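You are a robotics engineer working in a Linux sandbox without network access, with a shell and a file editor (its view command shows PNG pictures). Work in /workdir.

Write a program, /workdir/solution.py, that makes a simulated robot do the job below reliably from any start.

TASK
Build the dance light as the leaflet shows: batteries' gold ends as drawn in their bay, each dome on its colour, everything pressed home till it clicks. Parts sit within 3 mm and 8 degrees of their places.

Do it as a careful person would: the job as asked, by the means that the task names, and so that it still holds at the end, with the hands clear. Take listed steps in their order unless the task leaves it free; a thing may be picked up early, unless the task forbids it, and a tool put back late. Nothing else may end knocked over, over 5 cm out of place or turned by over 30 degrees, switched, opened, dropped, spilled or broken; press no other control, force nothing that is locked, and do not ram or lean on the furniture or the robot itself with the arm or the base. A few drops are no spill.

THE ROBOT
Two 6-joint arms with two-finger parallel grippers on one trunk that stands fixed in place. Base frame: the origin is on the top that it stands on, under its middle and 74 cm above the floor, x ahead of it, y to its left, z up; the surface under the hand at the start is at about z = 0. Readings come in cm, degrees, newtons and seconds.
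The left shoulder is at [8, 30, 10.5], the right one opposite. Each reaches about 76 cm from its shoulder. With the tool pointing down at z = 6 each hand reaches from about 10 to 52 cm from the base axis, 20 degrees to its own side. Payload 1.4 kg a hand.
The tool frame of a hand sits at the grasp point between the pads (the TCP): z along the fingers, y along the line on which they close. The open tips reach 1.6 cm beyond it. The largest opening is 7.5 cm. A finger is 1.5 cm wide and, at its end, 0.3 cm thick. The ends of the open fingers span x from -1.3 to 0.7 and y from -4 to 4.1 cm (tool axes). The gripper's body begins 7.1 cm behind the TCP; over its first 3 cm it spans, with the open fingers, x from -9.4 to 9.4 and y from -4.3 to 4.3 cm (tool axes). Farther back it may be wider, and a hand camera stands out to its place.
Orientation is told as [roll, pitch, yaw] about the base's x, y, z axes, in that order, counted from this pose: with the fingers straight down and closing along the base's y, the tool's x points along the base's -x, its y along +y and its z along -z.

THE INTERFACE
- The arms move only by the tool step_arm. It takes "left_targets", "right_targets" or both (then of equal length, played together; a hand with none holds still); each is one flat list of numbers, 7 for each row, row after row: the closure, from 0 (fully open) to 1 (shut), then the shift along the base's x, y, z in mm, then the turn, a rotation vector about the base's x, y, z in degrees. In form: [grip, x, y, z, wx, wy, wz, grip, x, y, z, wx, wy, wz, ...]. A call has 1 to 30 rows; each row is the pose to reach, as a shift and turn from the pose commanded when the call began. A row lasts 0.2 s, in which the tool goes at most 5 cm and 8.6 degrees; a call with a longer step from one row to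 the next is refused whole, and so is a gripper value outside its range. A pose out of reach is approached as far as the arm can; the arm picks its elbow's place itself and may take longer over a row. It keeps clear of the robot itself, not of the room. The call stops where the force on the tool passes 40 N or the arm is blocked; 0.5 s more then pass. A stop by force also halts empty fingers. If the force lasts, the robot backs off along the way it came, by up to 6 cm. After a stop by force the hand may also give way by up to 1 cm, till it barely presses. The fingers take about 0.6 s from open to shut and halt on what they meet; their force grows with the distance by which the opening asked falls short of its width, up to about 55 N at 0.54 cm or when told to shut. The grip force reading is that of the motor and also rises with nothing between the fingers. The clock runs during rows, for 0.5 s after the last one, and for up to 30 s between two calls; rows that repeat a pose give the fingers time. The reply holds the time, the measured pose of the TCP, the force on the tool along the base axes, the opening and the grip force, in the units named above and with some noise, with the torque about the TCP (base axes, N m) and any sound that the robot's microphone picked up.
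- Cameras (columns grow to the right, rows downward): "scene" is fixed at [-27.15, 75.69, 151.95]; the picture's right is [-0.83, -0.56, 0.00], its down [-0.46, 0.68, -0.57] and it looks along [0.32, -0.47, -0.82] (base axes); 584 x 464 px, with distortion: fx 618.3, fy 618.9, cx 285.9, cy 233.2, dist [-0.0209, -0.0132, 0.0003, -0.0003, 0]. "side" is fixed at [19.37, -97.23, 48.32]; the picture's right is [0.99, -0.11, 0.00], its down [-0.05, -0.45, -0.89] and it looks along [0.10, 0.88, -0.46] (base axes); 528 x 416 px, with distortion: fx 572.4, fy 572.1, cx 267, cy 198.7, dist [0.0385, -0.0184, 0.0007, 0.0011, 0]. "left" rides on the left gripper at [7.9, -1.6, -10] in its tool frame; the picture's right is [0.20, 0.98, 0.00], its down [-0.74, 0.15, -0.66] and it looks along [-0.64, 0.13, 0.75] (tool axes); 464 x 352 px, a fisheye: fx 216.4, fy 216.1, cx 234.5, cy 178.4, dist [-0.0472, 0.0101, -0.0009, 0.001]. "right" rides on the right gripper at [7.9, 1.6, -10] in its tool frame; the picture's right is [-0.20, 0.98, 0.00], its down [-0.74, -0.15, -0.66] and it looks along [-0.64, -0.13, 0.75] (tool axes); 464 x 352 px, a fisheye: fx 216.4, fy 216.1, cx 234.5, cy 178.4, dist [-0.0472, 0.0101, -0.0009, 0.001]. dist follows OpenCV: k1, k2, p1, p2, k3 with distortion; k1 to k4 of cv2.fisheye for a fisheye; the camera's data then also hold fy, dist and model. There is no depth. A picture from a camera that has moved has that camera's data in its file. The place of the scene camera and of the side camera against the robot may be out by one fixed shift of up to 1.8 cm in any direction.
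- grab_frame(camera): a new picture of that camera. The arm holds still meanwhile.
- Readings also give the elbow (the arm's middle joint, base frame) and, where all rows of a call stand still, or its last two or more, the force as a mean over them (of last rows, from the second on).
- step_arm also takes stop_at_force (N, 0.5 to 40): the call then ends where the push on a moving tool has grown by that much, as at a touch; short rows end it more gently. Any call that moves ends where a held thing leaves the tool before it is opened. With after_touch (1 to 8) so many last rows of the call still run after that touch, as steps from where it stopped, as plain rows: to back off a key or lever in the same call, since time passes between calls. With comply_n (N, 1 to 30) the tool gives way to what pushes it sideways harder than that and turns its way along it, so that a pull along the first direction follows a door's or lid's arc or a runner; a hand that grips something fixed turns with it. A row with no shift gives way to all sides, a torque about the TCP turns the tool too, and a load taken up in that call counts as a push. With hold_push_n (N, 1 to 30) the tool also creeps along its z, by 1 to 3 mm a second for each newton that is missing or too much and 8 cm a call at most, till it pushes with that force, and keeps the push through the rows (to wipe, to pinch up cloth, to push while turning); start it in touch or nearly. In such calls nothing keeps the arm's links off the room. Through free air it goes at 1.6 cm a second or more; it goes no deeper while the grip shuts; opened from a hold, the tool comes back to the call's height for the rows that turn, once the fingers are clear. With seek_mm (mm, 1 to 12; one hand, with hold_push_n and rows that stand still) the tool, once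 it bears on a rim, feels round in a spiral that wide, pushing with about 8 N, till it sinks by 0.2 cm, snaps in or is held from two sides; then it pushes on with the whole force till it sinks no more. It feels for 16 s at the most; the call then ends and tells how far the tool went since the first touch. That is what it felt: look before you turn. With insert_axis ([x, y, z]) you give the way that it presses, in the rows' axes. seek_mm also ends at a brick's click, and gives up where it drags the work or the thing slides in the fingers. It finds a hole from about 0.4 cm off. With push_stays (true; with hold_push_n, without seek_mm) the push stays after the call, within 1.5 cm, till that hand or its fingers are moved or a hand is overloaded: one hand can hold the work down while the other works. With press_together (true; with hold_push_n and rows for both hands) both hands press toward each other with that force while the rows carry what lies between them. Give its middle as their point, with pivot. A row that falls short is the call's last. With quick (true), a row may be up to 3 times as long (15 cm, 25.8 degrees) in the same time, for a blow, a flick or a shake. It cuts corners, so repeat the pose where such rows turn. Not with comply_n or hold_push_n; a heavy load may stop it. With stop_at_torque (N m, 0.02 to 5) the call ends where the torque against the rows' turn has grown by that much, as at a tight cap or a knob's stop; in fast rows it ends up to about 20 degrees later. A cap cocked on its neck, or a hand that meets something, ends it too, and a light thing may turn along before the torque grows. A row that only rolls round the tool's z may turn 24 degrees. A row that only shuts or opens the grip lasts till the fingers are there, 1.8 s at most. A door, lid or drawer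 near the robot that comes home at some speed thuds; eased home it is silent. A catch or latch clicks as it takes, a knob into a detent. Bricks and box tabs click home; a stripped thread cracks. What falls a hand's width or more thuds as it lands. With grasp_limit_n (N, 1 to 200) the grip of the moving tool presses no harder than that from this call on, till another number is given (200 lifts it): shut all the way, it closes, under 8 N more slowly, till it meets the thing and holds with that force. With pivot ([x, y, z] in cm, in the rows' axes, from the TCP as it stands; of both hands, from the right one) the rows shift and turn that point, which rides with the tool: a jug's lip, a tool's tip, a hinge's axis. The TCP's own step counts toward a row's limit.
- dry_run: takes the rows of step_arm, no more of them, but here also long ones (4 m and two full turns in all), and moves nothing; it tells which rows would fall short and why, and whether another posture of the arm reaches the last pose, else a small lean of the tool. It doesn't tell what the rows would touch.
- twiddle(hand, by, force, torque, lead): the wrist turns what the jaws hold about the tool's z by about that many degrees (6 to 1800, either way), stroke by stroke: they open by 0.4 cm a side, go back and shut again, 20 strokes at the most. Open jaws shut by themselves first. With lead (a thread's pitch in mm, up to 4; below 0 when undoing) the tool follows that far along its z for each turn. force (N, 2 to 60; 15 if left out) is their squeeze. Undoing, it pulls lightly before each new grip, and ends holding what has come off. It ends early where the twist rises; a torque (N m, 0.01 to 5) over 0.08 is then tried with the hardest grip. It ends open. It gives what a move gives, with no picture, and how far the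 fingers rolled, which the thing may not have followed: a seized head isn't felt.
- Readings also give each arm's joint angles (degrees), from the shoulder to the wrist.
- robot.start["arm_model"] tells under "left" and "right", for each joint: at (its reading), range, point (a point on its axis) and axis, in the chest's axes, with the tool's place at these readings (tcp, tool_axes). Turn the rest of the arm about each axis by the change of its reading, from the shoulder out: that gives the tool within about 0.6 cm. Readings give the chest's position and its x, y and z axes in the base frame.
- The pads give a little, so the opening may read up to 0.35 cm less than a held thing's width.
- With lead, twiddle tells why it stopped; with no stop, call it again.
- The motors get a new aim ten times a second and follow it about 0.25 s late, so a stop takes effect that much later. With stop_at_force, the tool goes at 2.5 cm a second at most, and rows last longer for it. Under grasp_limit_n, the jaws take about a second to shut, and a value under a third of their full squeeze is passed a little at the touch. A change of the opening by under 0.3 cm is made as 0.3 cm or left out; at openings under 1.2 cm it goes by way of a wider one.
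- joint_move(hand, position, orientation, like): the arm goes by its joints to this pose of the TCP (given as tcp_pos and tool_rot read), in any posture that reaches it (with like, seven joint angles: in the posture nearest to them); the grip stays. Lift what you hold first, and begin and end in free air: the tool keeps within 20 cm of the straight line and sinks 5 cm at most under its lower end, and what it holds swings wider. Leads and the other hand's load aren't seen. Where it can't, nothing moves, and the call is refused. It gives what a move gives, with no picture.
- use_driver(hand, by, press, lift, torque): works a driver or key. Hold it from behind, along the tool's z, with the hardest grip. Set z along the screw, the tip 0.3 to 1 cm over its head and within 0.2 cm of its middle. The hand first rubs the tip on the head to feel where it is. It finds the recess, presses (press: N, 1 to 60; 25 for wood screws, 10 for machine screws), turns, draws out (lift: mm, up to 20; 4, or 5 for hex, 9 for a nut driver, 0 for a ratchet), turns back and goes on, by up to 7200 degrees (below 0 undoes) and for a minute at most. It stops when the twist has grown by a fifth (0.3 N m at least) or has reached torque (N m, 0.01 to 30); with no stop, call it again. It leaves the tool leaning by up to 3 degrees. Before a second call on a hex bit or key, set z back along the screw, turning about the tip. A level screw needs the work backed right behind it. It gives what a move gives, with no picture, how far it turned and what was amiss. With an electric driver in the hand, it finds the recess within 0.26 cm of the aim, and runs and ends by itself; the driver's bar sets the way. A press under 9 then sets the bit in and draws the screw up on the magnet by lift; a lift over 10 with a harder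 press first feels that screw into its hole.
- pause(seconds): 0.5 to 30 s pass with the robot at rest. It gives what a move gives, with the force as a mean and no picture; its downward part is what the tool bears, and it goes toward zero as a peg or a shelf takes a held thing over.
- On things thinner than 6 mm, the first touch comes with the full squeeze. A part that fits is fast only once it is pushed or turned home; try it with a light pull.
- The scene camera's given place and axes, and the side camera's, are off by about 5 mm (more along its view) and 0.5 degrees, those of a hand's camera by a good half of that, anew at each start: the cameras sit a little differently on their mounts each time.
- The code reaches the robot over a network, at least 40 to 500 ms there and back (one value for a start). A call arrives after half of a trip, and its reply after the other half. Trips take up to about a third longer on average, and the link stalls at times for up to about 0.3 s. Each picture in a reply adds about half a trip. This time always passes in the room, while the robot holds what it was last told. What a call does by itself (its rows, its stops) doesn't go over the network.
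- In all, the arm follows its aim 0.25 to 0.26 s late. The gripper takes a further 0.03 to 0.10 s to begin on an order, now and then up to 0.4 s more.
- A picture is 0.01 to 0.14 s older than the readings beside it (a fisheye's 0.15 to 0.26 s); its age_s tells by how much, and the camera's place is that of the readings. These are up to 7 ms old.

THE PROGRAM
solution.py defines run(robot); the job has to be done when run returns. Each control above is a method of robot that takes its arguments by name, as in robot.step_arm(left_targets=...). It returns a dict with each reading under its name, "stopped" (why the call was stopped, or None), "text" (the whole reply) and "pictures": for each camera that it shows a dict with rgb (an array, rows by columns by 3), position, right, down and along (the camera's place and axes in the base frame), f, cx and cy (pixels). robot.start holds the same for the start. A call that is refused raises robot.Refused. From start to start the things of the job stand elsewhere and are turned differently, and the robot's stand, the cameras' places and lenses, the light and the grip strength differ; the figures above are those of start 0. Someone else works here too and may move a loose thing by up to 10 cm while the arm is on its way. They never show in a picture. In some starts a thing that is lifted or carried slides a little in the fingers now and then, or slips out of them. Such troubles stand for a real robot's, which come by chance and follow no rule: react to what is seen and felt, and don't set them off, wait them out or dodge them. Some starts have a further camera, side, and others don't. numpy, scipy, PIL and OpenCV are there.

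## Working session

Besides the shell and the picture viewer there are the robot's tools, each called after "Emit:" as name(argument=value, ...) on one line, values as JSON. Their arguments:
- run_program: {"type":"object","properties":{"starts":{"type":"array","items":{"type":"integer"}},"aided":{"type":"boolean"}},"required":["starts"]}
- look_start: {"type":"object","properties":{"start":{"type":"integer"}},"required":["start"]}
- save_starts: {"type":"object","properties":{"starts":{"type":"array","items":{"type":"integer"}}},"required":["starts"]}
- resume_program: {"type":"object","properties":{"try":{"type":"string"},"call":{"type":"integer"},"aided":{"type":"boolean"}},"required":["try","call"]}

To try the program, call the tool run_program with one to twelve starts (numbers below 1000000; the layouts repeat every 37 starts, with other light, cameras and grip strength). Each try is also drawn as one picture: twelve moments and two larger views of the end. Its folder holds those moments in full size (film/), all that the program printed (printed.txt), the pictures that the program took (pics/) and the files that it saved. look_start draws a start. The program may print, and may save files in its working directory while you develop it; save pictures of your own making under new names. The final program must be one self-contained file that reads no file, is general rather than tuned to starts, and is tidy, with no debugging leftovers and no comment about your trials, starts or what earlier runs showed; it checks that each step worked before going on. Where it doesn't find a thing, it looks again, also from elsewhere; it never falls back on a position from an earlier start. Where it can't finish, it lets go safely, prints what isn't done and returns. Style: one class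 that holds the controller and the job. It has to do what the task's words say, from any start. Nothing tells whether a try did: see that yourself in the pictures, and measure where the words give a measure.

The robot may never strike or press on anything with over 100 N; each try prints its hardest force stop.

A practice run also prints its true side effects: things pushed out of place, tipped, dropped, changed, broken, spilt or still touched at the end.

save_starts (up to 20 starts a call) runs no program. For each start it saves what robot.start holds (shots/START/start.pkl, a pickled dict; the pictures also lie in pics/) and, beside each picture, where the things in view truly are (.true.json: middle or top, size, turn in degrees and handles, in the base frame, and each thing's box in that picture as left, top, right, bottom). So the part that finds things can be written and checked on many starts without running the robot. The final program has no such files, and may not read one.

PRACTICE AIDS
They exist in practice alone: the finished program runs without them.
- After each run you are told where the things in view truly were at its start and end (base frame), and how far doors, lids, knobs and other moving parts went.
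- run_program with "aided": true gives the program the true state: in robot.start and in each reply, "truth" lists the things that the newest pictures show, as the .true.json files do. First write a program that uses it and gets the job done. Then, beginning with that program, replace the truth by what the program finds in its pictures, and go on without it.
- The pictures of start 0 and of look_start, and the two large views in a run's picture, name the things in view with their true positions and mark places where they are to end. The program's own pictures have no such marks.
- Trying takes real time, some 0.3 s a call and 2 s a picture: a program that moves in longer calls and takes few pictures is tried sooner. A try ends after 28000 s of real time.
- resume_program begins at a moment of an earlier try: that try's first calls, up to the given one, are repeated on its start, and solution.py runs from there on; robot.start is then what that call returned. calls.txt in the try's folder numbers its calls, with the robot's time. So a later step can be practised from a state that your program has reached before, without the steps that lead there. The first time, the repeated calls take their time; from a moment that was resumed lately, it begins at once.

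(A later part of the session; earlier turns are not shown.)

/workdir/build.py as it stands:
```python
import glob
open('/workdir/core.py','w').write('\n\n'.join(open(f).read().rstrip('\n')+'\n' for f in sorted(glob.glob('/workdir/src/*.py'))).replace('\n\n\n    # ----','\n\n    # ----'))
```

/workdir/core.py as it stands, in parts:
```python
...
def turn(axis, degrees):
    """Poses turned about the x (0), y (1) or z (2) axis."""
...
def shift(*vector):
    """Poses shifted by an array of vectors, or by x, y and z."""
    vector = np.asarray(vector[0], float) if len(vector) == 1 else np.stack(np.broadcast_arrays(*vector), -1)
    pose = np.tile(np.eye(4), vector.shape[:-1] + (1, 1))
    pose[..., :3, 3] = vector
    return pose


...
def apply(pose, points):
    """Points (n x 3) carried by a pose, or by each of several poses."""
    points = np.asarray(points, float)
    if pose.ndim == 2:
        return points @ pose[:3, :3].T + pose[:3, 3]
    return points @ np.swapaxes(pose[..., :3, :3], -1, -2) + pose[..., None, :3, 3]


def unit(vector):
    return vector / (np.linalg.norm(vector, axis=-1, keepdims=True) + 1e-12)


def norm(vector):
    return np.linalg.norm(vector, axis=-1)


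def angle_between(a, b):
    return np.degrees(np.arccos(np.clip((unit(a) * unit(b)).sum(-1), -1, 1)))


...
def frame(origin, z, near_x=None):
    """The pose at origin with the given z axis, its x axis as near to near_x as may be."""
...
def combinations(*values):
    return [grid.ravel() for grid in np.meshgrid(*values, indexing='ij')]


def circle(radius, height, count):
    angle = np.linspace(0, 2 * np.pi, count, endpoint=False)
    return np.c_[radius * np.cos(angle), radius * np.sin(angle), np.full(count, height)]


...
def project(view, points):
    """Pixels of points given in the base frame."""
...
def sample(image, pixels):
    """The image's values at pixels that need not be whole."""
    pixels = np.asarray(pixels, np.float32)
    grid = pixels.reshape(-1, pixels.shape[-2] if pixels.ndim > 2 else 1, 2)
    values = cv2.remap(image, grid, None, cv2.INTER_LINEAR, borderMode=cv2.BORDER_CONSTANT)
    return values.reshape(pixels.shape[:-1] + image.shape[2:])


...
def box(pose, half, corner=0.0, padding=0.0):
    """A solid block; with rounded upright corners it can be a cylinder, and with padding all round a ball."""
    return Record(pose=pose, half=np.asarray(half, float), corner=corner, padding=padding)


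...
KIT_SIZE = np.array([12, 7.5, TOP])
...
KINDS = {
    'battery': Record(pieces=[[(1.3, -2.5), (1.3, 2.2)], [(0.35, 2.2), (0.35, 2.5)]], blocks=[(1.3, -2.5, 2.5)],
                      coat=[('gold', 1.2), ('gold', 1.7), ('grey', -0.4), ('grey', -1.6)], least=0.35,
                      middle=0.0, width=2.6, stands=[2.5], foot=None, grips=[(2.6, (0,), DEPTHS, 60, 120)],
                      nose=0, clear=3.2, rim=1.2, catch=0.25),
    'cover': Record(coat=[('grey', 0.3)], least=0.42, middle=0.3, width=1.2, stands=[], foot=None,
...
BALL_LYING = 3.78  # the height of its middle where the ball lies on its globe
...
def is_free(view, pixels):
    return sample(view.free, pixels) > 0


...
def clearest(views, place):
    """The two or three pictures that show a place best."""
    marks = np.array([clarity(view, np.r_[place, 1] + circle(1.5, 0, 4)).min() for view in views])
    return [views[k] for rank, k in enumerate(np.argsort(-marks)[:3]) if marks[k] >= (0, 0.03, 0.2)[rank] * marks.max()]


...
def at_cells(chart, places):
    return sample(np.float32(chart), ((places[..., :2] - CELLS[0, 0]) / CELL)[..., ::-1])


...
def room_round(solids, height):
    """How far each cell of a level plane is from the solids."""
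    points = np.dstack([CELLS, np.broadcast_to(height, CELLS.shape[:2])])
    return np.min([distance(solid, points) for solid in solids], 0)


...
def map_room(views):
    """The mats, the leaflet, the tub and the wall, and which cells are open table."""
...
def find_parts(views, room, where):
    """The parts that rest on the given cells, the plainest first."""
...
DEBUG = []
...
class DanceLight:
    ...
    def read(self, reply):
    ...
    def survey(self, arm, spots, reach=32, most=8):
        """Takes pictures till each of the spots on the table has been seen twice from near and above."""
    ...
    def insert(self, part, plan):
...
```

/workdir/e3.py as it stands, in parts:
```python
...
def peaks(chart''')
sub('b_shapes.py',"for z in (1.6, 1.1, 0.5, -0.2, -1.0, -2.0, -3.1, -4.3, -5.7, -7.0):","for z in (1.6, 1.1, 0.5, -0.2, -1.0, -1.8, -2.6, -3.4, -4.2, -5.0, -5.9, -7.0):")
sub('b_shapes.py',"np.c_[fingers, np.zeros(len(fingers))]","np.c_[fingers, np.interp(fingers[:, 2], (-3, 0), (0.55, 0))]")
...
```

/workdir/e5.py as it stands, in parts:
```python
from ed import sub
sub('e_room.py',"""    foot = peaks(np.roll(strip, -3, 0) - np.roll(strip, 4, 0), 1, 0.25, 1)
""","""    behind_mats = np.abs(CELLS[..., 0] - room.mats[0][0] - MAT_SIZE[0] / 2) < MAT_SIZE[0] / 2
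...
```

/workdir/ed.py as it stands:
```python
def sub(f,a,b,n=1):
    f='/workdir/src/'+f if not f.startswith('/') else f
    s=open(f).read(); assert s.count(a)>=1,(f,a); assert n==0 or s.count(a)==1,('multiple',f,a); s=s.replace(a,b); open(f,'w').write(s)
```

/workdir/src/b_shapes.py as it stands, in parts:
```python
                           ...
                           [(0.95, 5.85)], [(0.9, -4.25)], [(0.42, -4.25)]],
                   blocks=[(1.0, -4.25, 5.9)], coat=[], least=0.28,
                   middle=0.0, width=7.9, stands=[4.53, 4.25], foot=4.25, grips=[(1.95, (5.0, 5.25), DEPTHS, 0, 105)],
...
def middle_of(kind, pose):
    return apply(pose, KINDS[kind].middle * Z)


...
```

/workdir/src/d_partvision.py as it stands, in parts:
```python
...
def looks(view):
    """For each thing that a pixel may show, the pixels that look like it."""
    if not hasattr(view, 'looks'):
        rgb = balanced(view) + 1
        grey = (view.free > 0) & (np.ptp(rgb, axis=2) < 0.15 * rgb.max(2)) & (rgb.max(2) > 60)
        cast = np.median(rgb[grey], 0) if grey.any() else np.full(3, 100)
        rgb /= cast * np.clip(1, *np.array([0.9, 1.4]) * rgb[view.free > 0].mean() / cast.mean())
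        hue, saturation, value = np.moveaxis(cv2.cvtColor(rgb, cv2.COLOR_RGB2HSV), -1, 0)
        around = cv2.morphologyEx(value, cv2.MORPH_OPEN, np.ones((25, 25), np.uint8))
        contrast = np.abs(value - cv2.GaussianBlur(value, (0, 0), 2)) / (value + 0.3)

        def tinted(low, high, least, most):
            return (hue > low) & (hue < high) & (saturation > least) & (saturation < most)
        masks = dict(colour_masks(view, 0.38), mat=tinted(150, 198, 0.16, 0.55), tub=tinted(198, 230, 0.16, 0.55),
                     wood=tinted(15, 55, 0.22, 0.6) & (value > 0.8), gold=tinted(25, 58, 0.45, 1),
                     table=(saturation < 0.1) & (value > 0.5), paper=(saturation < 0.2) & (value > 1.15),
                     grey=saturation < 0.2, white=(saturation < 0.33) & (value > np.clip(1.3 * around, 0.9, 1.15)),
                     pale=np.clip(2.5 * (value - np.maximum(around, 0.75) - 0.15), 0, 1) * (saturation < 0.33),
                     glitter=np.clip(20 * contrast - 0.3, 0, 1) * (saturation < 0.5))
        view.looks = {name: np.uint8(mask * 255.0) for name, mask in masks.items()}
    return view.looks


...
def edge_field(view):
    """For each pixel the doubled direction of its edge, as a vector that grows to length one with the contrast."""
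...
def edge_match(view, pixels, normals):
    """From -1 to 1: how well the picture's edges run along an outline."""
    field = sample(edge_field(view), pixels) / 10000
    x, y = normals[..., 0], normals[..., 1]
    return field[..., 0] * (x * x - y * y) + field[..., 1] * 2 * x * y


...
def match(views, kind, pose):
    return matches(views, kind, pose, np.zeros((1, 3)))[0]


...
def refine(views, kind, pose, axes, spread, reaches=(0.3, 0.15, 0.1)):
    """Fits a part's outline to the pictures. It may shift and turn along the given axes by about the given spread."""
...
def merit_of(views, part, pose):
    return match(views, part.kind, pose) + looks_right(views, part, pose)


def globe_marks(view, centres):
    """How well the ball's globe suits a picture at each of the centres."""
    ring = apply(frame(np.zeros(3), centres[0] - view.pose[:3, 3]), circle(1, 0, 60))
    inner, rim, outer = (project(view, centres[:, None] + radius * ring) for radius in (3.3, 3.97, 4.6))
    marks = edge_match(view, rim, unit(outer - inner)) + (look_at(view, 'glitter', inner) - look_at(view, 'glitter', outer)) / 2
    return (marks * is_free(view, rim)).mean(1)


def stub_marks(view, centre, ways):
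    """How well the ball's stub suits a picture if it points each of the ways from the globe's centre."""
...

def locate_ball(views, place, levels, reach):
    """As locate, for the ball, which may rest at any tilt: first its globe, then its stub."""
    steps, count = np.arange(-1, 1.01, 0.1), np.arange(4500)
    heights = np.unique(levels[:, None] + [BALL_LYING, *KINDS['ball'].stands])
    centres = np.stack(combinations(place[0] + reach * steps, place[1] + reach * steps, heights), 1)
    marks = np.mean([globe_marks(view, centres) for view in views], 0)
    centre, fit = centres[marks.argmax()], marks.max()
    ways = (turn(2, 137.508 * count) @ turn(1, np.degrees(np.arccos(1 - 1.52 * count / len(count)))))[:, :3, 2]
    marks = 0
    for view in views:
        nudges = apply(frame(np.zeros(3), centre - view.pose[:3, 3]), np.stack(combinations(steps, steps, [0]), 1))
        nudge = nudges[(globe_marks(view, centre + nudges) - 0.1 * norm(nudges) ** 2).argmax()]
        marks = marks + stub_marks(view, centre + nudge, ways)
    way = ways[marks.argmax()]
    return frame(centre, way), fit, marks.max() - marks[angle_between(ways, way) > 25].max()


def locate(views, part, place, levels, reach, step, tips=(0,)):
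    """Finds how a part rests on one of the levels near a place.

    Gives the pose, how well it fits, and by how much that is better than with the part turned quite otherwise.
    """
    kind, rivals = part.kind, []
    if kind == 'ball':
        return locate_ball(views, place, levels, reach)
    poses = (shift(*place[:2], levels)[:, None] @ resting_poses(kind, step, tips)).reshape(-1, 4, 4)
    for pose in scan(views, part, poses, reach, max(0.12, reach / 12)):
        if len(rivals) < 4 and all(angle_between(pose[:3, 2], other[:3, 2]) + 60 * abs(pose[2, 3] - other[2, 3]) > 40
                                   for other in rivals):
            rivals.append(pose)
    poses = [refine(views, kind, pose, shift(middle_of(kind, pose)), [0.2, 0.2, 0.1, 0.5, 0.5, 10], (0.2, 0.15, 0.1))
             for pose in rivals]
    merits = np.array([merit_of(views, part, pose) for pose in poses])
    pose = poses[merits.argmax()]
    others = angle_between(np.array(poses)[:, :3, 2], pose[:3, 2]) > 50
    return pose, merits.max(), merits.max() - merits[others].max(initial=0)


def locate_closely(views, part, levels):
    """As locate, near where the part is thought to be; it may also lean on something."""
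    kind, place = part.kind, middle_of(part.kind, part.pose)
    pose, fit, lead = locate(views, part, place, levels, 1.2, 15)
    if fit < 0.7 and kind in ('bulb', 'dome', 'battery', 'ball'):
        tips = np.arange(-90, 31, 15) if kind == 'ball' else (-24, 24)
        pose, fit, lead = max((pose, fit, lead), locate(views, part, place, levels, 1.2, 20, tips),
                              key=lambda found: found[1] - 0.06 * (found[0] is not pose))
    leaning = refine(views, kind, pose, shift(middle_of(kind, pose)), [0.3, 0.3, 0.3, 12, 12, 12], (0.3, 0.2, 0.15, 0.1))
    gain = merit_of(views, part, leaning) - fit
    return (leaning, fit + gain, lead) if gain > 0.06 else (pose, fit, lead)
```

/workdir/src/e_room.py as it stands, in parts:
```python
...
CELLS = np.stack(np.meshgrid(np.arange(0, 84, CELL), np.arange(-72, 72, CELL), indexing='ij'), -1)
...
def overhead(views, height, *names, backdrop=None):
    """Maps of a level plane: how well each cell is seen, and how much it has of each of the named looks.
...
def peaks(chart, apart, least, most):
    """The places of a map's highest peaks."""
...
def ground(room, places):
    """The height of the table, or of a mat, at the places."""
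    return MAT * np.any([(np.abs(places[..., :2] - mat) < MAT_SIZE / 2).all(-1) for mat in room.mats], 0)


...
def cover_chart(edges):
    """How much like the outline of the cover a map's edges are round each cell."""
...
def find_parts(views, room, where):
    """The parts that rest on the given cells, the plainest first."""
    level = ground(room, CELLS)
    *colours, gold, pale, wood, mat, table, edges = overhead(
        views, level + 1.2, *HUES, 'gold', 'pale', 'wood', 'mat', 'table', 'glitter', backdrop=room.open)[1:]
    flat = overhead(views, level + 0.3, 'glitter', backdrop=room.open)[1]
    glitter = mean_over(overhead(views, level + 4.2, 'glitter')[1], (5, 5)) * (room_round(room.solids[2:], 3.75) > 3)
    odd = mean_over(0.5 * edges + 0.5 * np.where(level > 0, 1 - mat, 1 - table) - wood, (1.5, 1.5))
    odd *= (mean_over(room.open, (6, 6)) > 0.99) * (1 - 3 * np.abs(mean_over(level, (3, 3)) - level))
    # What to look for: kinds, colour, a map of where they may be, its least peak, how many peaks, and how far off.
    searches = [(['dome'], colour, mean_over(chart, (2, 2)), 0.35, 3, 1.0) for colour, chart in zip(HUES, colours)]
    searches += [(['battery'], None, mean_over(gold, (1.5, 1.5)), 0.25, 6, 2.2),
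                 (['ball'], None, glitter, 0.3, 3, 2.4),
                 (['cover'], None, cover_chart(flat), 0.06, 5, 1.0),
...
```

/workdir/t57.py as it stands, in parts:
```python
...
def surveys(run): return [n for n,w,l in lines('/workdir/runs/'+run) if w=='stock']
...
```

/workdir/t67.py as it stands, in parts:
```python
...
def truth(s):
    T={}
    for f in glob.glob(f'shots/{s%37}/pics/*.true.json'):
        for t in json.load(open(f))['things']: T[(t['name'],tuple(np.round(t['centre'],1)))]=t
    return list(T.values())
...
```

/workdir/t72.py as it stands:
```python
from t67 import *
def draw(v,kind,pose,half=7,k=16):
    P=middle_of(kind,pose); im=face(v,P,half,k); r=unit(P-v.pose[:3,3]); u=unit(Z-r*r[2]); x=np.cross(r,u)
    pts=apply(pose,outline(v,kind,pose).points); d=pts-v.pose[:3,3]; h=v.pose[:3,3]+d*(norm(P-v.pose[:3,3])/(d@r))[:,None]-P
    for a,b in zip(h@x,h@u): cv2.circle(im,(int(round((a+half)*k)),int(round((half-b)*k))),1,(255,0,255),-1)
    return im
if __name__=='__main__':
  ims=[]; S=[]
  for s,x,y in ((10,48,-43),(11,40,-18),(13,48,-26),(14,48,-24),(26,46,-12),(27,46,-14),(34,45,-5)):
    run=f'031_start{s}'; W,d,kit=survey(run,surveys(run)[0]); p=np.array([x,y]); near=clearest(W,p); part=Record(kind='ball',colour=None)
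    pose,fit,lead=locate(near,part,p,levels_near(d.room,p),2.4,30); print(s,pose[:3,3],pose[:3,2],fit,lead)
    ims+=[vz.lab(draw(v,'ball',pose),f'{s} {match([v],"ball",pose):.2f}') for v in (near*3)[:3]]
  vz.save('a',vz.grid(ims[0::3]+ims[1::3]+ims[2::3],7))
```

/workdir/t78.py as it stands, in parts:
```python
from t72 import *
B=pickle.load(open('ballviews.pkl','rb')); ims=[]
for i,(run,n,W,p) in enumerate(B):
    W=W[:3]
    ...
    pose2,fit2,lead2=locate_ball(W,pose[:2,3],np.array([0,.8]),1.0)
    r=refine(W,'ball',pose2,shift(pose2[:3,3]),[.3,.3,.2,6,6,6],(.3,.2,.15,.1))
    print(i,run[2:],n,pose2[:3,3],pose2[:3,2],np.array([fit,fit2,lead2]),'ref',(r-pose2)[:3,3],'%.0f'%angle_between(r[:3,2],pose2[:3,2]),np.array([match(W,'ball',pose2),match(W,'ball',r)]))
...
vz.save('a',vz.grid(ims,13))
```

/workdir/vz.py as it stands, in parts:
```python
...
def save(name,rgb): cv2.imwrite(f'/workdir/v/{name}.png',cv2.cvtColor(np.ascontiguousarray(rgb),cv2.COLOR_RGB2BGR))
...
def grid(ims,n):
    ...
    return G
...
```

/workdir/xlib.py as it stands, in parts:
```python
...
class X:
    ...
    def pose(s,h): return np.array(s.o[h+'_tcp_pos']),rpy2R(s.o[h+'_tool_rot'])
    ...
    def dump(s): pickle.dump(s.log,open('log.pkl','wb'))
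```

View /workdir/v/a.png

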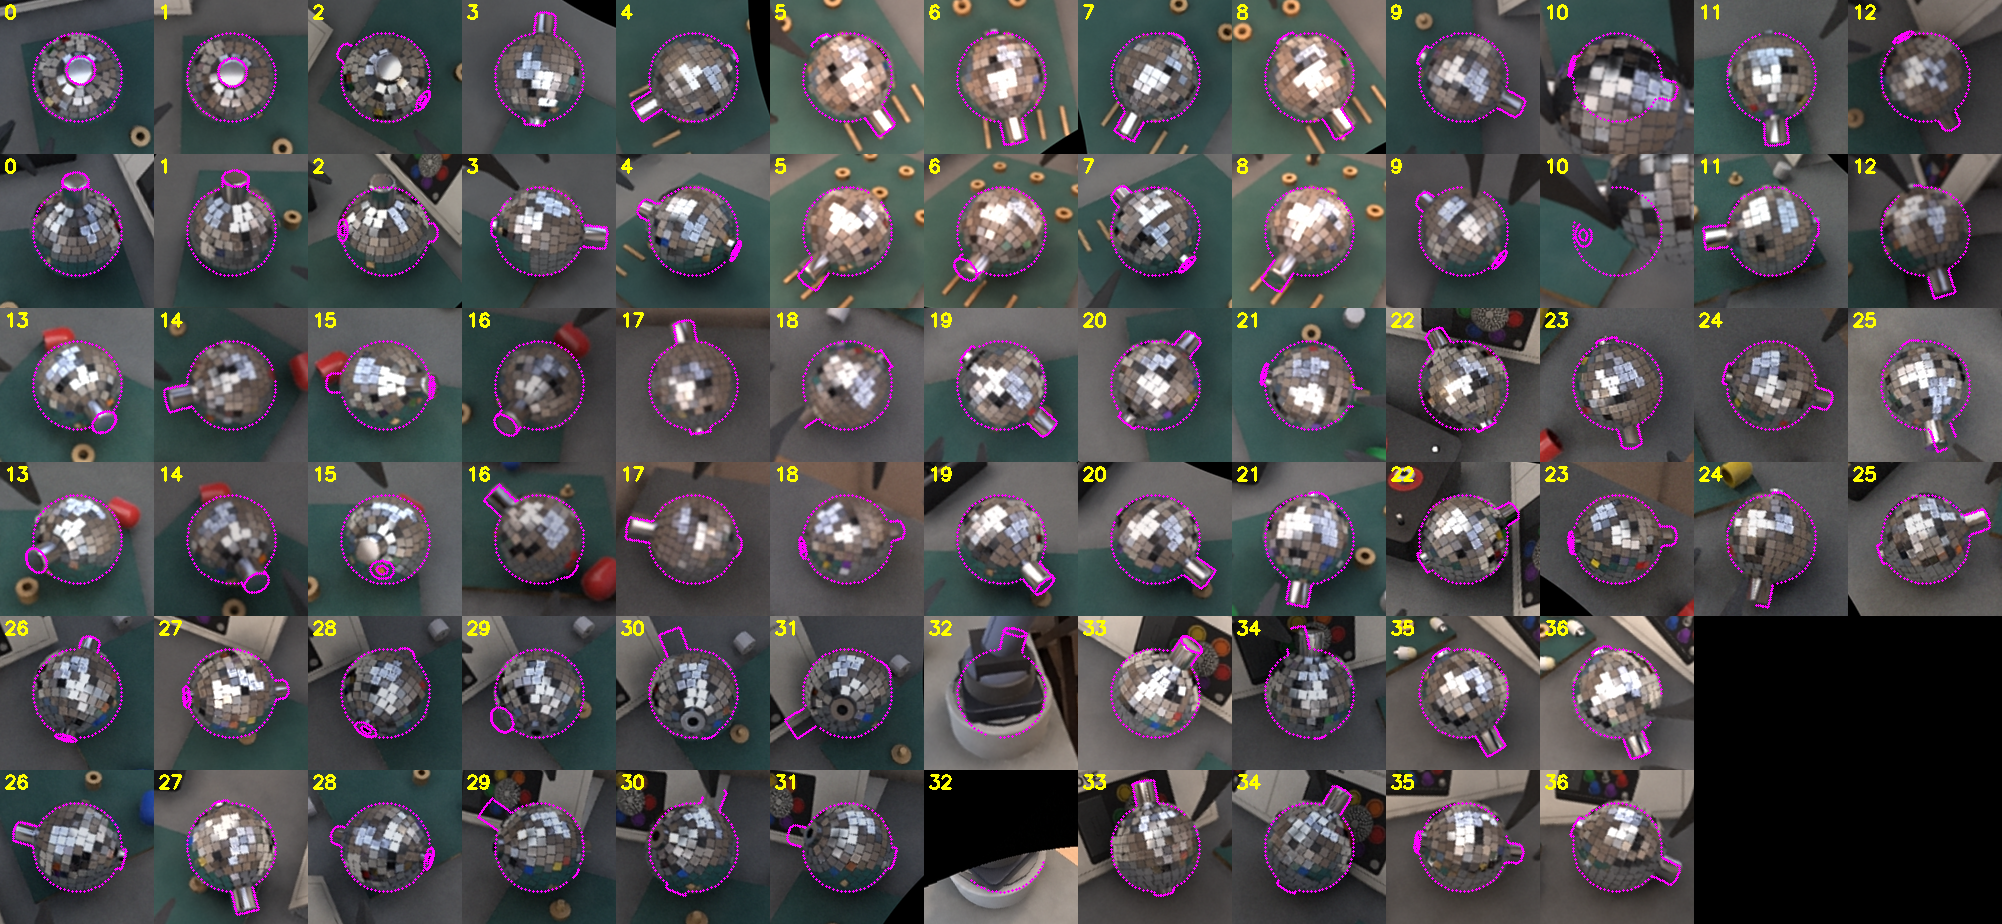

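```bash
cd /workdir && python3 - <<'E'
import sys; sys.path.insert(0,'/workdir')
from ed import sub
s=open('src/d_partvision.py').read()
a=s.index('def locate_ball'); b=s.index('def locate(views')
s=s[:a]+'''def end_marks(view, centre, ways):
    """How well the smooth end of the stub, or the dark hole of the socket, suits a picture if the stub points each way."""
    facing = ways @ unit(view.pose[:3, 3] - centre)
    across = unit(np.cross(ways, (0.6, 0.8, 0.01)))
    ring = circle(1, 0, 14)[:, :2] @ np.stack([across, np.cross(ways, across)], 1)
    ends = centre + ways * np.where(facing > 0, 5.85, -4.25)[:, None]
    middle, face, rim = (project(view, ends[:, None] + radius * ring) for radius in (0.2, 0.65, 0.93))
    inner, outer = (sample(view.rgb, pixels).mean(2) + 15.0 for pixels in (middle, face))
    plain = 0.5 - 4 * np.abs(np.log(outer * np.roll(outer, 7, 1) / inner.mean(1)[:, None] ** 2)).mean(1)
    holed = 0.5 * np.tanh(2 * np.log(outer.min(1) / inner.max(1)))
    marks = edge_match(view, rim, unit(rim - middle)).mean(1) - 0.2 + np.where(facing > 0, np.maximum(plain, -0.5), holed)
    return 0.4 * np.maximum(marks, 0) * np.clip(3 * abs(facing) - 1, 0, 1) * is_free(view, rim).mean(1)


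def locate_ball(views, place, levels, reach):
    """As locate, for the ball, which may rest at any tilt: first its globe, then its stub."""
    def find_globe(heights):
        centres = np.stack(combinations(*(place[:2, None] + reach * steps), np.unique(levels[:, None] + heights)), 1)
        marks = np.mean([globe_marks(view, centres) for view in views], 0)
        return centres[marks.argmax()], marks.max()
    steps, count, stands = np.arange(-1, 1.01, 0.1), np.arange(5000), KINDS['ball'].stands
    ways = (turn(2, 137.508 * count) @ turn(1, np.degrees(np.arccos(1 - 1.7 * count / len(count)))))[:, :3, 2]
    centre, marks = find_globe([BALL_LYING, max(stands)])[0], 0
    for view in views:
        nudges = apply(frame(np.zeros(3), centre - view.pose[:3, 3]), np.stack(combinations(steps, steps, [0]), 1))
        seen = centre + nudges[(globe_marks(view, centre + nudges) - 0.1 * norm(nudges) ** 2).argmax()]
        marks = marks + stub_marks(view, seen, ways) + end_marks(view, seen, ways)
    way = ways[marks.argmax()]
    upright = angle_between(way, Z) < 10
    centre, fit = find_globe(stands if upright else [BALL_LYING])
    return frame(centre, Z if upright else way), fit, marks.max() - marks[angle_between(ways, way) > 25].max()


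'''+s[b:]
open('src/d_partvision.py','w').write(s)
E
python3 build.py; sed -i 's/\[.3,.3,.2,6,6,6\]/[.2,.2,.1,4,4,4]/' t78.py; python3 t78.py | cut -c1-130
```

```text
0 1_start3 1104 [44.75 -8.3   5.33] [0. 0. 1.] [0.63 0.63 0.26] ref [-0.03  0.04 -0.15] 2 [0.29 0.63]
1 1_start4 1167 [ 44.   -28.45   5.33] [0. 0. 1.] [0.67 0.67 0.22] ref [-0.02 -0.08  0.01] 1 [0.58 0.68]
2 1_start6 962 [ 40.55 -13.65   5.33] [0. 0. 1.] [0.7  0.71 0.17] ref [-0.13 -0.09 -0.07] 0 [0.55 0.74]
3 1_start10 1396 [ 48.4  -43.1    4.58] [ 0.4  -0.92  0.01] [0.54 0.57 0.49] ref [-0.09 -0.04 -0.09] 2 [0.44 0.47]
4 1_start10 1424 [29.7  16.95  4.58] [-0.99 -0.12  0.06] [0.64 0.66 0.27] ref [-0.06  0.04 -0.03] 5 [0.52 0.54]
5 1_start10 1473 [29.9  17.1   4.58] [-0.98 -0.12 -0.15] [0.61 0.62 0.12] ref [-0.07 -0.13 -0.01] 1 [0.53 0.6 ]
6 1_start10 1499 [29.9  16.65  4.58] [-0.98 -0.08  0.16] [0.56 0.57 0.22] ref [-0.12  0.02  0.03] 3 [0.46 0.52]
7 1_start10 1510 [29.8  16.8   4.58] [-1.   -0.09  0.03] [0.7  0.71 0.19] ref [ 0.04  0.07 -0.16] 3 [0.55 0.58]
8 1_start10 1520 [29.8  17.05  4.58] [-0.98 -0.13  0.14] [0.58 0.59 0.31] ref [ 0.05 -0.06 -0.17] 1 [0.45 0.52]
9 1_start13 1094 [ 48.3  -25.85   4.58] [ 0.83 -0.55 -0.12] [0.61 0.62 0.27] ref [ 0.11 -0.09 -0.1 ] 1 [0.28 0.3 ]
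10 1_start13 1119 [ 26.5  -33.8    4.58] [-0.39 -0.28  0.88] [0.28 0.29 0.03] ref [ 0.01  0.04 -0.04] 1 [-0.08 -0.06]
11 6_start19 329 [ 40.4  -30.95   4.58] [-0.99  0.08  0.13] [0.57 0.6  0.6 ] ref [ 0.07 -0.1   0.11] 2 [0.62 0.62]
12 6_start30 121 [51.9  -8.45  3.78] [ 0.11 -0.88 -0.47] [0.42 0.43 0.23] ref [ 0.02 -0.01 -0.03] 4 [0.38 0.35]
13 6_start30 149 [ 41.35 -18.85   3.78] [-0.76  0.54  0.37] [0.7  0.72 0.29] ref [-0.02  0.04  0.11] 0 [0.46 0.44]
14 6_start30 191 [ 40.8  -18.75   4.58] [-0.76  0.54  0.37] [0.62 0.65 0.54] ref [ 0.05 -0.09  0.05] 1 [0.63 0.63]
15 6_start30 245 [ 40.95 -21.3    4.58] [-0.66  0.22  0.72] [0.72 0.76 0.14] ref [ 0.14 -0.14 -0.1 ] 2 [0.62 0.71]
16 6_start30 254 [ 40.9  -21.45   4.58] [-0.68  0.25  0.69] [0.61 0.62 0.35] ref [ 0.03 -0.06  0.02] 1 [0.75 0.8 ]
17 6_start35 120 [ 64.25 -28.85   3.78] [0.88 0.22 0.41] [0.55 0.57 0.36] ref [-0.17 -0.05 -0.11] 1 [0.48 0.52]
18 6_start35 146 [ 34.35 -33.25   3.78] [-0.45 -0.58 -0.68] [0.47 0.49 0.03] ref [ 0.14  0.01 -0.07] 4 [0.3  0.25]
19 6_start5 122 [ 40.3  -24.75   4.58] [ 0.58 -0.81  0.01] [0.54 0.58 0.38] ref [-0.19  0.06 -0.04] 1 [0.47 0.41]
20 6_start5 192 [ 39.7  -24.65   4.58] [ 0.68 -0.73 -0.07] [0.59 0.61 0.6 ] ref [-0.07 -0.06 -0.11] 5 [0.56 0.61]
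21 6_start5 216 [ 32.25 -31.45   4.58] [-0.5  -0.81 -0.31] [0.61 0.61 0.48] ref [ 0.11 -0.01 -0.07] 1 [0.57 0.5 ]
22 6_start7 154 [48.05 -0.25  3.78] [ 0.72  0.7  -0.03] [0.56 0.6  0.31] ref [-0.11 -0.02 -0.01] 2 [0.35 0.4 ]
23 6_start7 179 [ 46.6  -42.1    3.78] [-0.57 -0.79 -0.24] [0.59 0.59 0.1 ] ref [ 0.07  0.03 -0.02] 2 [0.34 0.36]
24 6_start7 201 [ 46.75 -42.05   3.78] [-0.56 -0.76 -0.32] [0.54 0.54 0.18] ref [ 0.04  0.03 -0.1 ] 3 [0.45 0.44]
25 6_start7 343 [14.6  -7.9   3.78] [ 0.61 -0.78  0.12] [0.59 0.63 0.2 ] ref [ 0.09  0.03 -0.23] 1 [0.47 0.43]
26 6_start34 124 [44.9  -5.5   4.58] [ 0.73 -0.68  0.07] [0.64 0.68 0.61] ref [-0.04 -0.11 -0.16] 6 [0.55 0.56]
27 6_start34 187 [47.3  -6.45  4.58] [ 0.53 -0.75 -0.4 ] [0.64 0.66 0.41] ref [-0.09 -0.08  0.1 ] 2 [0.5  0.55]
28 6_start34 198 [47.4  -6.55  4.58] [ 0.53 -0.77 -0.35] [0.64 0.69 0.03] ref [-0.08  0.01 -0.14] 2 [0.36 0.47]
29 6_start34 259 [48.25 -6.    4.58] [ 0.71 -0.6  -0.37] [0.7  0.7  0.02] ref [-0.09 -0.03 -0.04] 2 [0.44 0.53]
30 6_start34 318 [49.9  -7.35  4.58] [ 0.58 -0.46 -0.67] [0.43 0.65 0.44] ref [-0.07 -0.13 -0.06] 3 [0.57 0.75]
31 6_start34 370 [51.45 -8.5   4.58] [ 0.5  -0.57 -0.65] [0.66 0.69 0.46] ref [-0.   -0.01 -0.08] 0 [0.65 0.74]
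32 6_start34 435 [0.5  0.6  4.58] [-0.25 -0.26  0.93] [0.4  0.4  0.04] ref [ 0.03 -0.22 -0.01] 2 [0.06 0.06]
33 6_start34 474 [51.6   2.8   3.78] [ 0.6  -0.19  0.78] [0.58 0.61 0.54] ref [ 0.02 -0.01 -0.  ] 1 [0.71 0.79]
34 6_start34 485 [51.7   2.9   3.78] [ 0.57 -0.16  0.81] [0.54 0.58 0.25] ref [ 0.12  0.02 -0.2 ] 2 [0.6  0.65]
35 6_start34 511 [44.5  20.15  3.78] [-0.14 -0.93 -0.33] [0.6  0.62 0.55] ref [ 0.18  0.16 -0.27] 3 [0.48 0.52]
36 6_start34 557 [46.1  20.95  3.78] [-0.29 -0.89 -0.35] [0.56 0.55 0.53] ref [ 0.17  0.19 -0.22] 2 [0.45 0.43]
```

```bash
cd /workdir && python3 - <<'E'
import sys; sys.path.insert(0,'/workdir')
from ed import sub
s=open('src/d_partvision.py').read()
a=s.index('def locate_closely')
s=s[:a]+'''def locate_closely(views, part, levels):
    """As locate, near where the part is thought to be; it may also lean on something."""
    kind, place = part.kind, middle_of(part.kind, part.pose)
    pose, fit, lead = locate(views, part, place, levels, 1.2, 15)
    if fit < KINDS[kind].least + 0.1:
        place = middle_of(kind, locate(views, part, place, levels, 2.6, 20)[0])
        pose, fit, lead = max((pose, fit, lead), locate(views, part, place, levels, 1.0, 15), key=lambda found: found[1])
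    if kind == 'ball':
        pose = refine(views, kind, pose, shift(pose[:3, 3]), [0.2, 0.2, 0.06] + 3 * [0.5 if pose[2, 2] > 0.99 else 4])
        return pose, min(fit, match(views, kind, pose) + 0.2), lead
    if kind == 'bulb' and len(levels) == 1 and fit > KINDS[kind].least:
        return pose, fit, lead
    if fit < 0.7 and kind in ('bulb', 'dome', 'battery'):
        pose, fit, lead = max((pose, fit, lead), locate(views, part, place, levels, 1.2, 20, (-24, 24)),
                              key=lambda found: found[1] - 0.06 * (found[0] is not pose))
    leaning = refine(views, kind, pose, shift(middle_of(kind, pose)), [0.3, 0.3, 0.3, 12, 12, 12], (0.3, 0.2, 0.15, 0.1))
    gain = merit_of(views, part, leaning) - fit
    return (leaning, fit + gain, lead) if gain > 0.06 else (pose, fit, lead)
'''
s=s.replace("max(0.12, reach / 12)","max(0.12, reach / 15)")
open('src/d_partvision.py','w').write(s)
sub('b_shapes.py',"blocks=[(1.0, -4.25, 5.9)], coat=[], least=0.28","blocks=[(1.0, -4.25, 5.9)], coat=[], least=0.36")
E
python3 build.py; cat t74.py t69.py; export OMP_NUM_THREADS=1 OPENBLAS_NUM_THREADS=1; (python3 t67.py '031_start1*' > /tmp/a.txt &  python3 t67.py '031_start[2-9]*' > /tmp/b.txt; wait); cat /tmp/a.txt /tmp/b.txt | sed 's/leaf.*MISS/MISS/'
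```

```text
from t50 import *
import collections
R=collections.defaultdict(list)
for run in sorted(sum([glob.glob('/workdir/runs/'+g) for g in sys.argv[1:]],[])):
    L=lines(run); kind=None
    for i,(n,w,l) in enumerate(L):
        if w=='=====': kind=l.split()[3]
        if w=='inspect' and (i+1==len(L) or L[i+1][1]!='inspect'):
            nxt=[x for x in L[i+1:] if x[1] in('shut','Setback:')][:2]
            ok=len(nxt) and nxt[0][1]=='shut' and not(len(nxt)>1 and 'missed' in nxt[1][2])
            R[kind,bool(ok)].append(nums(l)[7])
for k in sorted(R): print(k,len(R[k]),np.sort(R[k])[:14] if k[1] else np.sort(R[k])[:25],np.median(R[k]))
from t67 import *
ims=[]
for a in sys.argv[2:]:
    s,x,y=map(float,a.split(':')); run=f'{sys.argv[1]}_start{int(s)}'; W,d,room,got,kit=check(run); p=np.array([x,y])
    for e in DEBUG:
        if norm(e[2]-p)<5: print('   ',*e)
    near=clearest(W,p); print('   open',at_cells(room.open,p))
    ims+=[vz.lab(face(v,np.r_[p,1.5],7,16,X),a) for v in (near+near)[:2]]
vz.save('a',vz.grid(ims,6))
start10 15 23s MISS [] [] knob:1.02@41,-44 spindle:0.67@37,-34 ball:0.53@49,-43 battery:0.52@25,12 battery:0.50@25,18
start11 16 22s MISS [] [] knob:0.98@28,-12 spindle:0.72@33,-19 battery:0.57@20,33 ball:0.56@40,-18
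start12 16 21s MISS ['knob'] [('led bulb', [42.6, 24.0, 1.5], 90)] spindle:0.68@37,-24 ball:0.54@43,-19 battery:0.52@24,28 battery:0.38@27,23
start13 14 17s MISS ['cover'] [('battery cover', [26.8, 38.2, 1.7], 0)] knob:0.99@31,-23 ball:0.64@48,-26 battery:0.55@25,22 battery:0.54@26,27 spindle:0.47@38,-24
start14 15 21s MISS ['ball'] [] knob:1.02@46,-33 spindle:0.67@37,-34 battery:0.54@25,13 battery:0.53@25,18
start3 15 24s MISS ['cover'] [('battery cover', [28.0, 46.0, 1.7], 0)] knob:0.82@47,-26 ball:0.67@45,-8 battery:0.56@25,38 spindle:0.53@38,-14
start4 14 21s MISS ['cover', 'spindle'] [('battery cover', [27.3, 29.4, 1.7], 0)] knob:0.76@45,-36 ball:0.73@44,-29 bulb:0.59@45,33 battery:0.37@21,17
start6 14 17s MISS [] [] knob:0.97@43,-23 ball:0.68@40,-14 spindle:0.63@34,-19
start9 14 19s MISS [] [('battery', [25.5, 33.2, 2.1], 8)] knob:1.00@41,-23 ball:0.72@45,-14 battery:0.57@46,-25 battery:0.54@26,27 spindle:0.41@38,-19
start26 14 18s MISS ['battery', 'bulb'] [('battery', [20.5, 33.2, 2.1], 8), ('led bulb', [30.1, 40.3, 1.5], 90)] knob:0.87@42,-28 spindle:0.61@32,-19 bulb:0.46@37,23 bulb:0.45@44,43 ball:0.45@45,-12 bulb:0.43@25,28 battery:0.36@20,28
start27 14 17s MISS ['battery'] [('battery', [22.0, 48.9, 1.3], 0)] knob:1.01@32,-23 spindle:0.64@33,-19 battery:0.56@22,33 ball:0.42@45,-14
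start34 14 19s MISS ['knob'] [] ball:0.64@45,-5 spindle:0.49@39,-14
```

```bash
cd /workdir && export OMP_NUM_THREADS=1 OPENBLAS_NUM_THREADS=1; grep -h stock runs/031_start{12,34,4}/log.txt | grep -o 'knob[^ ]*\|spindle[^ ]*' | tr '\n' ' '; cat > t79.py <<'E'
"""cache first surveys"""
from t67 import *
S={}
for r in sorted(sum([glob.glob('runs/'+g) for g in sys.argv[1:]],[])):
    run=r[5:]; W,d,kit=survey(run,surveys(run)[0]); room=map_room(W)
    pickle.dump(([Record(**{k:x for k,x in vars(v).items() if k not in('looks','edges')}) for v in W],room,kit),open(f'sv/{run}.pkl','wb'))
E
mkdir -p sv; python3 t79.py '031*'; cat > t69.py <<'E'
from t67 import *
def load(run): return pickle.load(open(f'sv/{run}.pkl','rb'))
if __name__=='__main__':
  ims=[]; last=None
  for a in sys.argv[2:]:
    s,x,y=map(float,a.split(':')); run=f'{sys.argv[1]}_start{int(s)}'; p=np.array([x,y])
    if run!=last: W,room,kit=load(run); DEBUG.clear(); find_parts(W,room,room_round([box(kit,KIT_SIZE)],1)>0); last=run
    print(a,'open',at_cells(room.open,p))
    for e in DEBUG:
        if norm(e[2]-p)<4: print('   ',*e)
    near=clearest(W,p)
    ims+=[vz.lab(face(v,np.r_[p,1.5],8,14,X),a) for v in (near+near)[:2]]
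  vz.save('a',vz.grid(ims,8))
E
python3 t69.py 031 12:42.6:24 13:26.8:38.2 14:48:-24 3:28:46 4:27.3:29.4 9:25.5:33.2 26:20.5:33.2 26:30.1:40.3 27:22:48.9
```

```text
spindle:0.68@37,-24 knob:0.89@29,-35 spindle:0.4@37,-24 knob:0.89@29,-35 spindle:0.43@65,68 spindle:0.49@39,-14 spindle:0.44@38,-14 spindle:0.6@38,-14 knob:0.76@52,-17 spindle:0.59@38,-14 knob:0.72@52,-16 spindle:0.71@38,-14 knob:0.84@52,-16 spindle:0.52@38,-14 knob:0.75@52,-16 spindle:0.56@38,-14 knob:0.79@52,-16 spindle:0.7@38,-14 knob:0.76@45,-36 knob:0.98@45,-36 spindle:0.62@37,-34 knob:1.01@45,-36 spindle:0.6@37,-34 knob:0.94@45,-36 spindle:0.62@37,-34 12:42.6:24 open 1.0
    ['bulb', 'knob'] None [41.5  23.75] 0.97 [0.7, 0.46] [41.56 23.53  1.67] [ 0.2  -0.98  0.  ]
13:26.8:38.2 open 1.0
    ['spindle'] None [27.25 36.5 ] 0.78 [0.21] [28.04 35.94  1.52] [-0.45  0.89 -0.06]
    ['spindle'] None [26.75 38.  ] 0.74 [0.15] [26.82 37.88  0.76] [-0.49  0.87 -0.06]
14:48:-24 open 1.0
    ['ball'] None [ 50.  -22.5] 0.7 [0.31] [ 47.6  -24.18   3.78] [-0.99  0.03  0.12]
    ['bulb', 'knob'] None [ 50.5  -23.25] 0.88 [0.19, 0.5] [ 50.04 -23.16   1.76] [-0.98 -0.19 -0.  ]
    ['spindle'] None [ 47. -25.] 0.83 [0.17] [ 46.72 -23.8    4.69] [-0. -0.  1.]
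    ['spindle'] None [ 47.5 -26.5] 0.65 [0.19] [ 48.71 -25.39   3.76] [-0.    0.01  1.  ]
    ['spindle'] None [ 46.5  -21.75] 0.57 [0.23] [ 45.18 -20.75   1.56] [-0.86 -0.51 -0.06]
3:28:46 open 1.0
    ['spindle'] None [26.5 46. ] 0.74 [0.27] [25.8  45.93  1.61] [ 1.    0.01 -0.07]
    ['spindle'] None [28.25 46.  ] 0.74 [0.33] [29.15 45.74  1.49] [-1.    0.07 -0.06]
    ['spindle'] None [27.5 44.5] 0.57 [0.34] [27.48 43.62  1.53] [ 1.   -0.   -0.06]
    ['spindle'] None [29.75 46.5 ] 0.56 [0.26] [29.03 45.99  1.45] [-1.   -0.02 -0.06]
4:27.3:29.4 open 1.0
    ['spindle'] None [26.75 29.  ] 0.83 [0.34] [27.54 28.46  0.71] [-0.9   0.42 -0.05]
    ['spindle'] None [25. 29.] 0.75 [0.34] [24.51 29.71  0.69] [ 0.91 -0.42 -0.05]
9:25.5:33.2 open 1.0
    ['dome'] yellow [27.5  32.75] 0.64 [0.22] [28.14 32.52  2.27] [0. 0. 1.]
    ['battery'] None [27.5  32.75] 0.94 [0.53] [26.22 32.88  2.13] [ 1.   -0.02 -0.  ]
26:20.5:33.2 open 1.0
    ['dome'] yellow [21.   33.25] 0.48 [-0.13] [21.02 32.36  2.14] [-0.93 -0.38 -0.  ]
    ['battery'] None [20.75 33.  ] 0.66 [0.13] [19.78 33.5   2.11] [1.   0.01 0.  ]
    ['spindle'] None [18.25 33.  ] 0.76 [0.34] [18.61 33.03  1.59] [ 1.   -0.01 -0.06]
    ['spindle'] None [19.75 33.75] 0.57 [0.37] [19.8  32.99  1.53] [-1.   -0.02 -0.06]
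    ['spindle'] None [21.   32.75] 0.5 [0.37] [19.8  32.98  1.53] [-1.   -0.02 -0.06]
26:30.1:40.3 open 1.0
    ['bulb', 'knob'] None [28.75 41.  ] 0.81 [0.07, 0.12] [28.81 40.75  1.48] [-0.69  0.72  0.  ]
    ['spindle'] None [29.25 40.5 ] 0.68 [0.09] [29.   40.58  1.52] [-0.56  0.82 -0.07]
27:22:48.9 open 1.0
    ['dome'] yellow [24.  50.5] 0.37 [-0.02] [23.91 49.7   1.48] [-0.01 -0.    1.  ]
    ['battery'] None [24.   50.25] 0.65 [0.31] [23.89 48.77  1.19] [ 0.03  1.   -0.  ]
    ['spindle'] None [23.5 46.5] 0.51 [0.33] [22.64 47.54  3.78] [0. 0. 1.]
```

View /workdir/v/a.png

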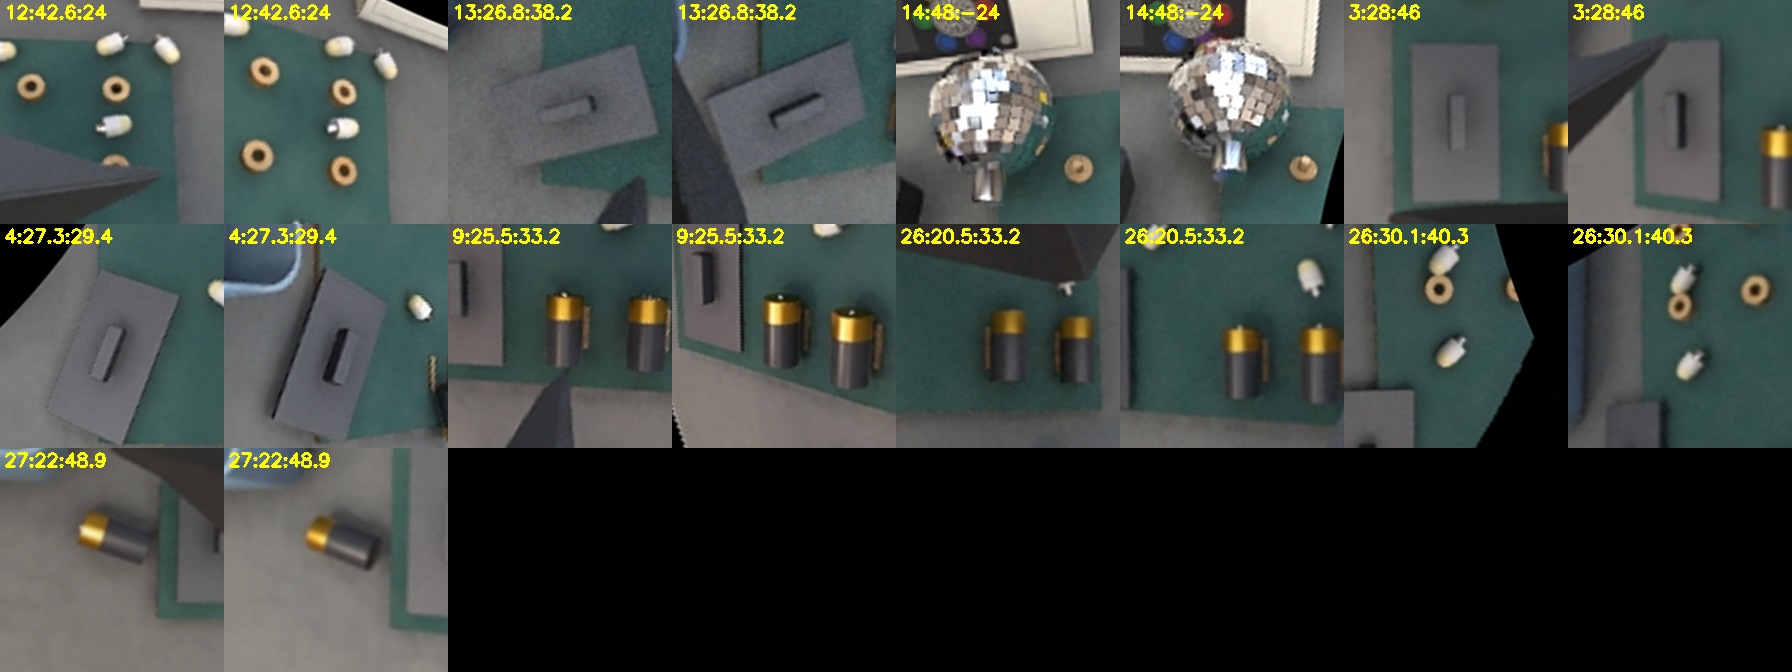

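```bash
cd /workdir && export OMP_NUM_THREADS=1 OPENBLAS_NUM_THREADS=1; python3 - <<'E'
import sys; sys.path.insert(0,'/workdir')
from ed import sub
sub('d_partvision.py',"glitter=np.clip(20 * contrast - 0.3, 0, 1) * (saturation < 0.5))","glitter=np.clip(20 * contrast - 0.3, 0, 1) * (saturation < 0.5), edge=norm(edge_field(view) / 10000))")
sub('e_room.py',"flat = overhead(views, level + 0.3, 'glitter', backdrop=room.open)[1]","flat = overhead(views, level + 0.3, 'edge', backdrop=room.open)[1]")
E
python3 build.py; cat > t80.py <<'E'
from t69 import *
ims=[]
for f in sorted(glob.glob('sv/*.pkl'),key=lambda f:int(f.split('start')[1][:-4])):
    run=f[3:-4]; W,room,kit=load(run); s=int(run.split('start')[1])
    c=np.array([t['centre'] for t in truth(s) if 'cover' in t['name']][0][:2])
    level=ground(room,CELLS); flat=overhead(W,level+.3,'edge',backdrop=room.open)[1]
    ch=cover_chart(flat)*((room_round([box(kit,KIT_SIZE)],1)>0)&room.open); P=peaks(ch,2,0.0,6)
    print(s,[('*' if norm(p-c)<1.5 else '')+'%.2f'%at_cells(ch,p) for p in P])
E
python3 t80.py
```

```text
3 ['*0.63', '0.41', '0.39', '0.38', '0.31', '0.30']
4 ['0.46', '*0.45', '0.38', '0.38', '0.35', '0.35']
6 ['*0.68', '0.43', '0.42', '0.41', '0.34', '0.33']
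9 ['*0.65', '0.34', '0.32', '0.32', '0.32', '*0.31']
10 ['*0.63', '0.36', '0.35', '0.34', '0.32', '0.31']
11 ['*0.47', '0.32', '0.31', '0.31', '0.30', '0.29']
12 ['*0.65', '0.42', '0.39', '0.37', '0.35', '0.32']
13 ['0.47', '0.44', '*0.42', '0.39', '0.34', '0.33']
14 ['*0.62', '0.43', '0.42', '0.39', '0.37', '0.37']
26 ['*0.43', '0.36', '0.35', '0.30', '0.29', '0.28']
27 ['*0.64', '0.43', '0.40', '0.40', '0.36', '0.35']
34 ['*0.62', '0.41', '0.41', '0.36', '0.35', '0.33']
```

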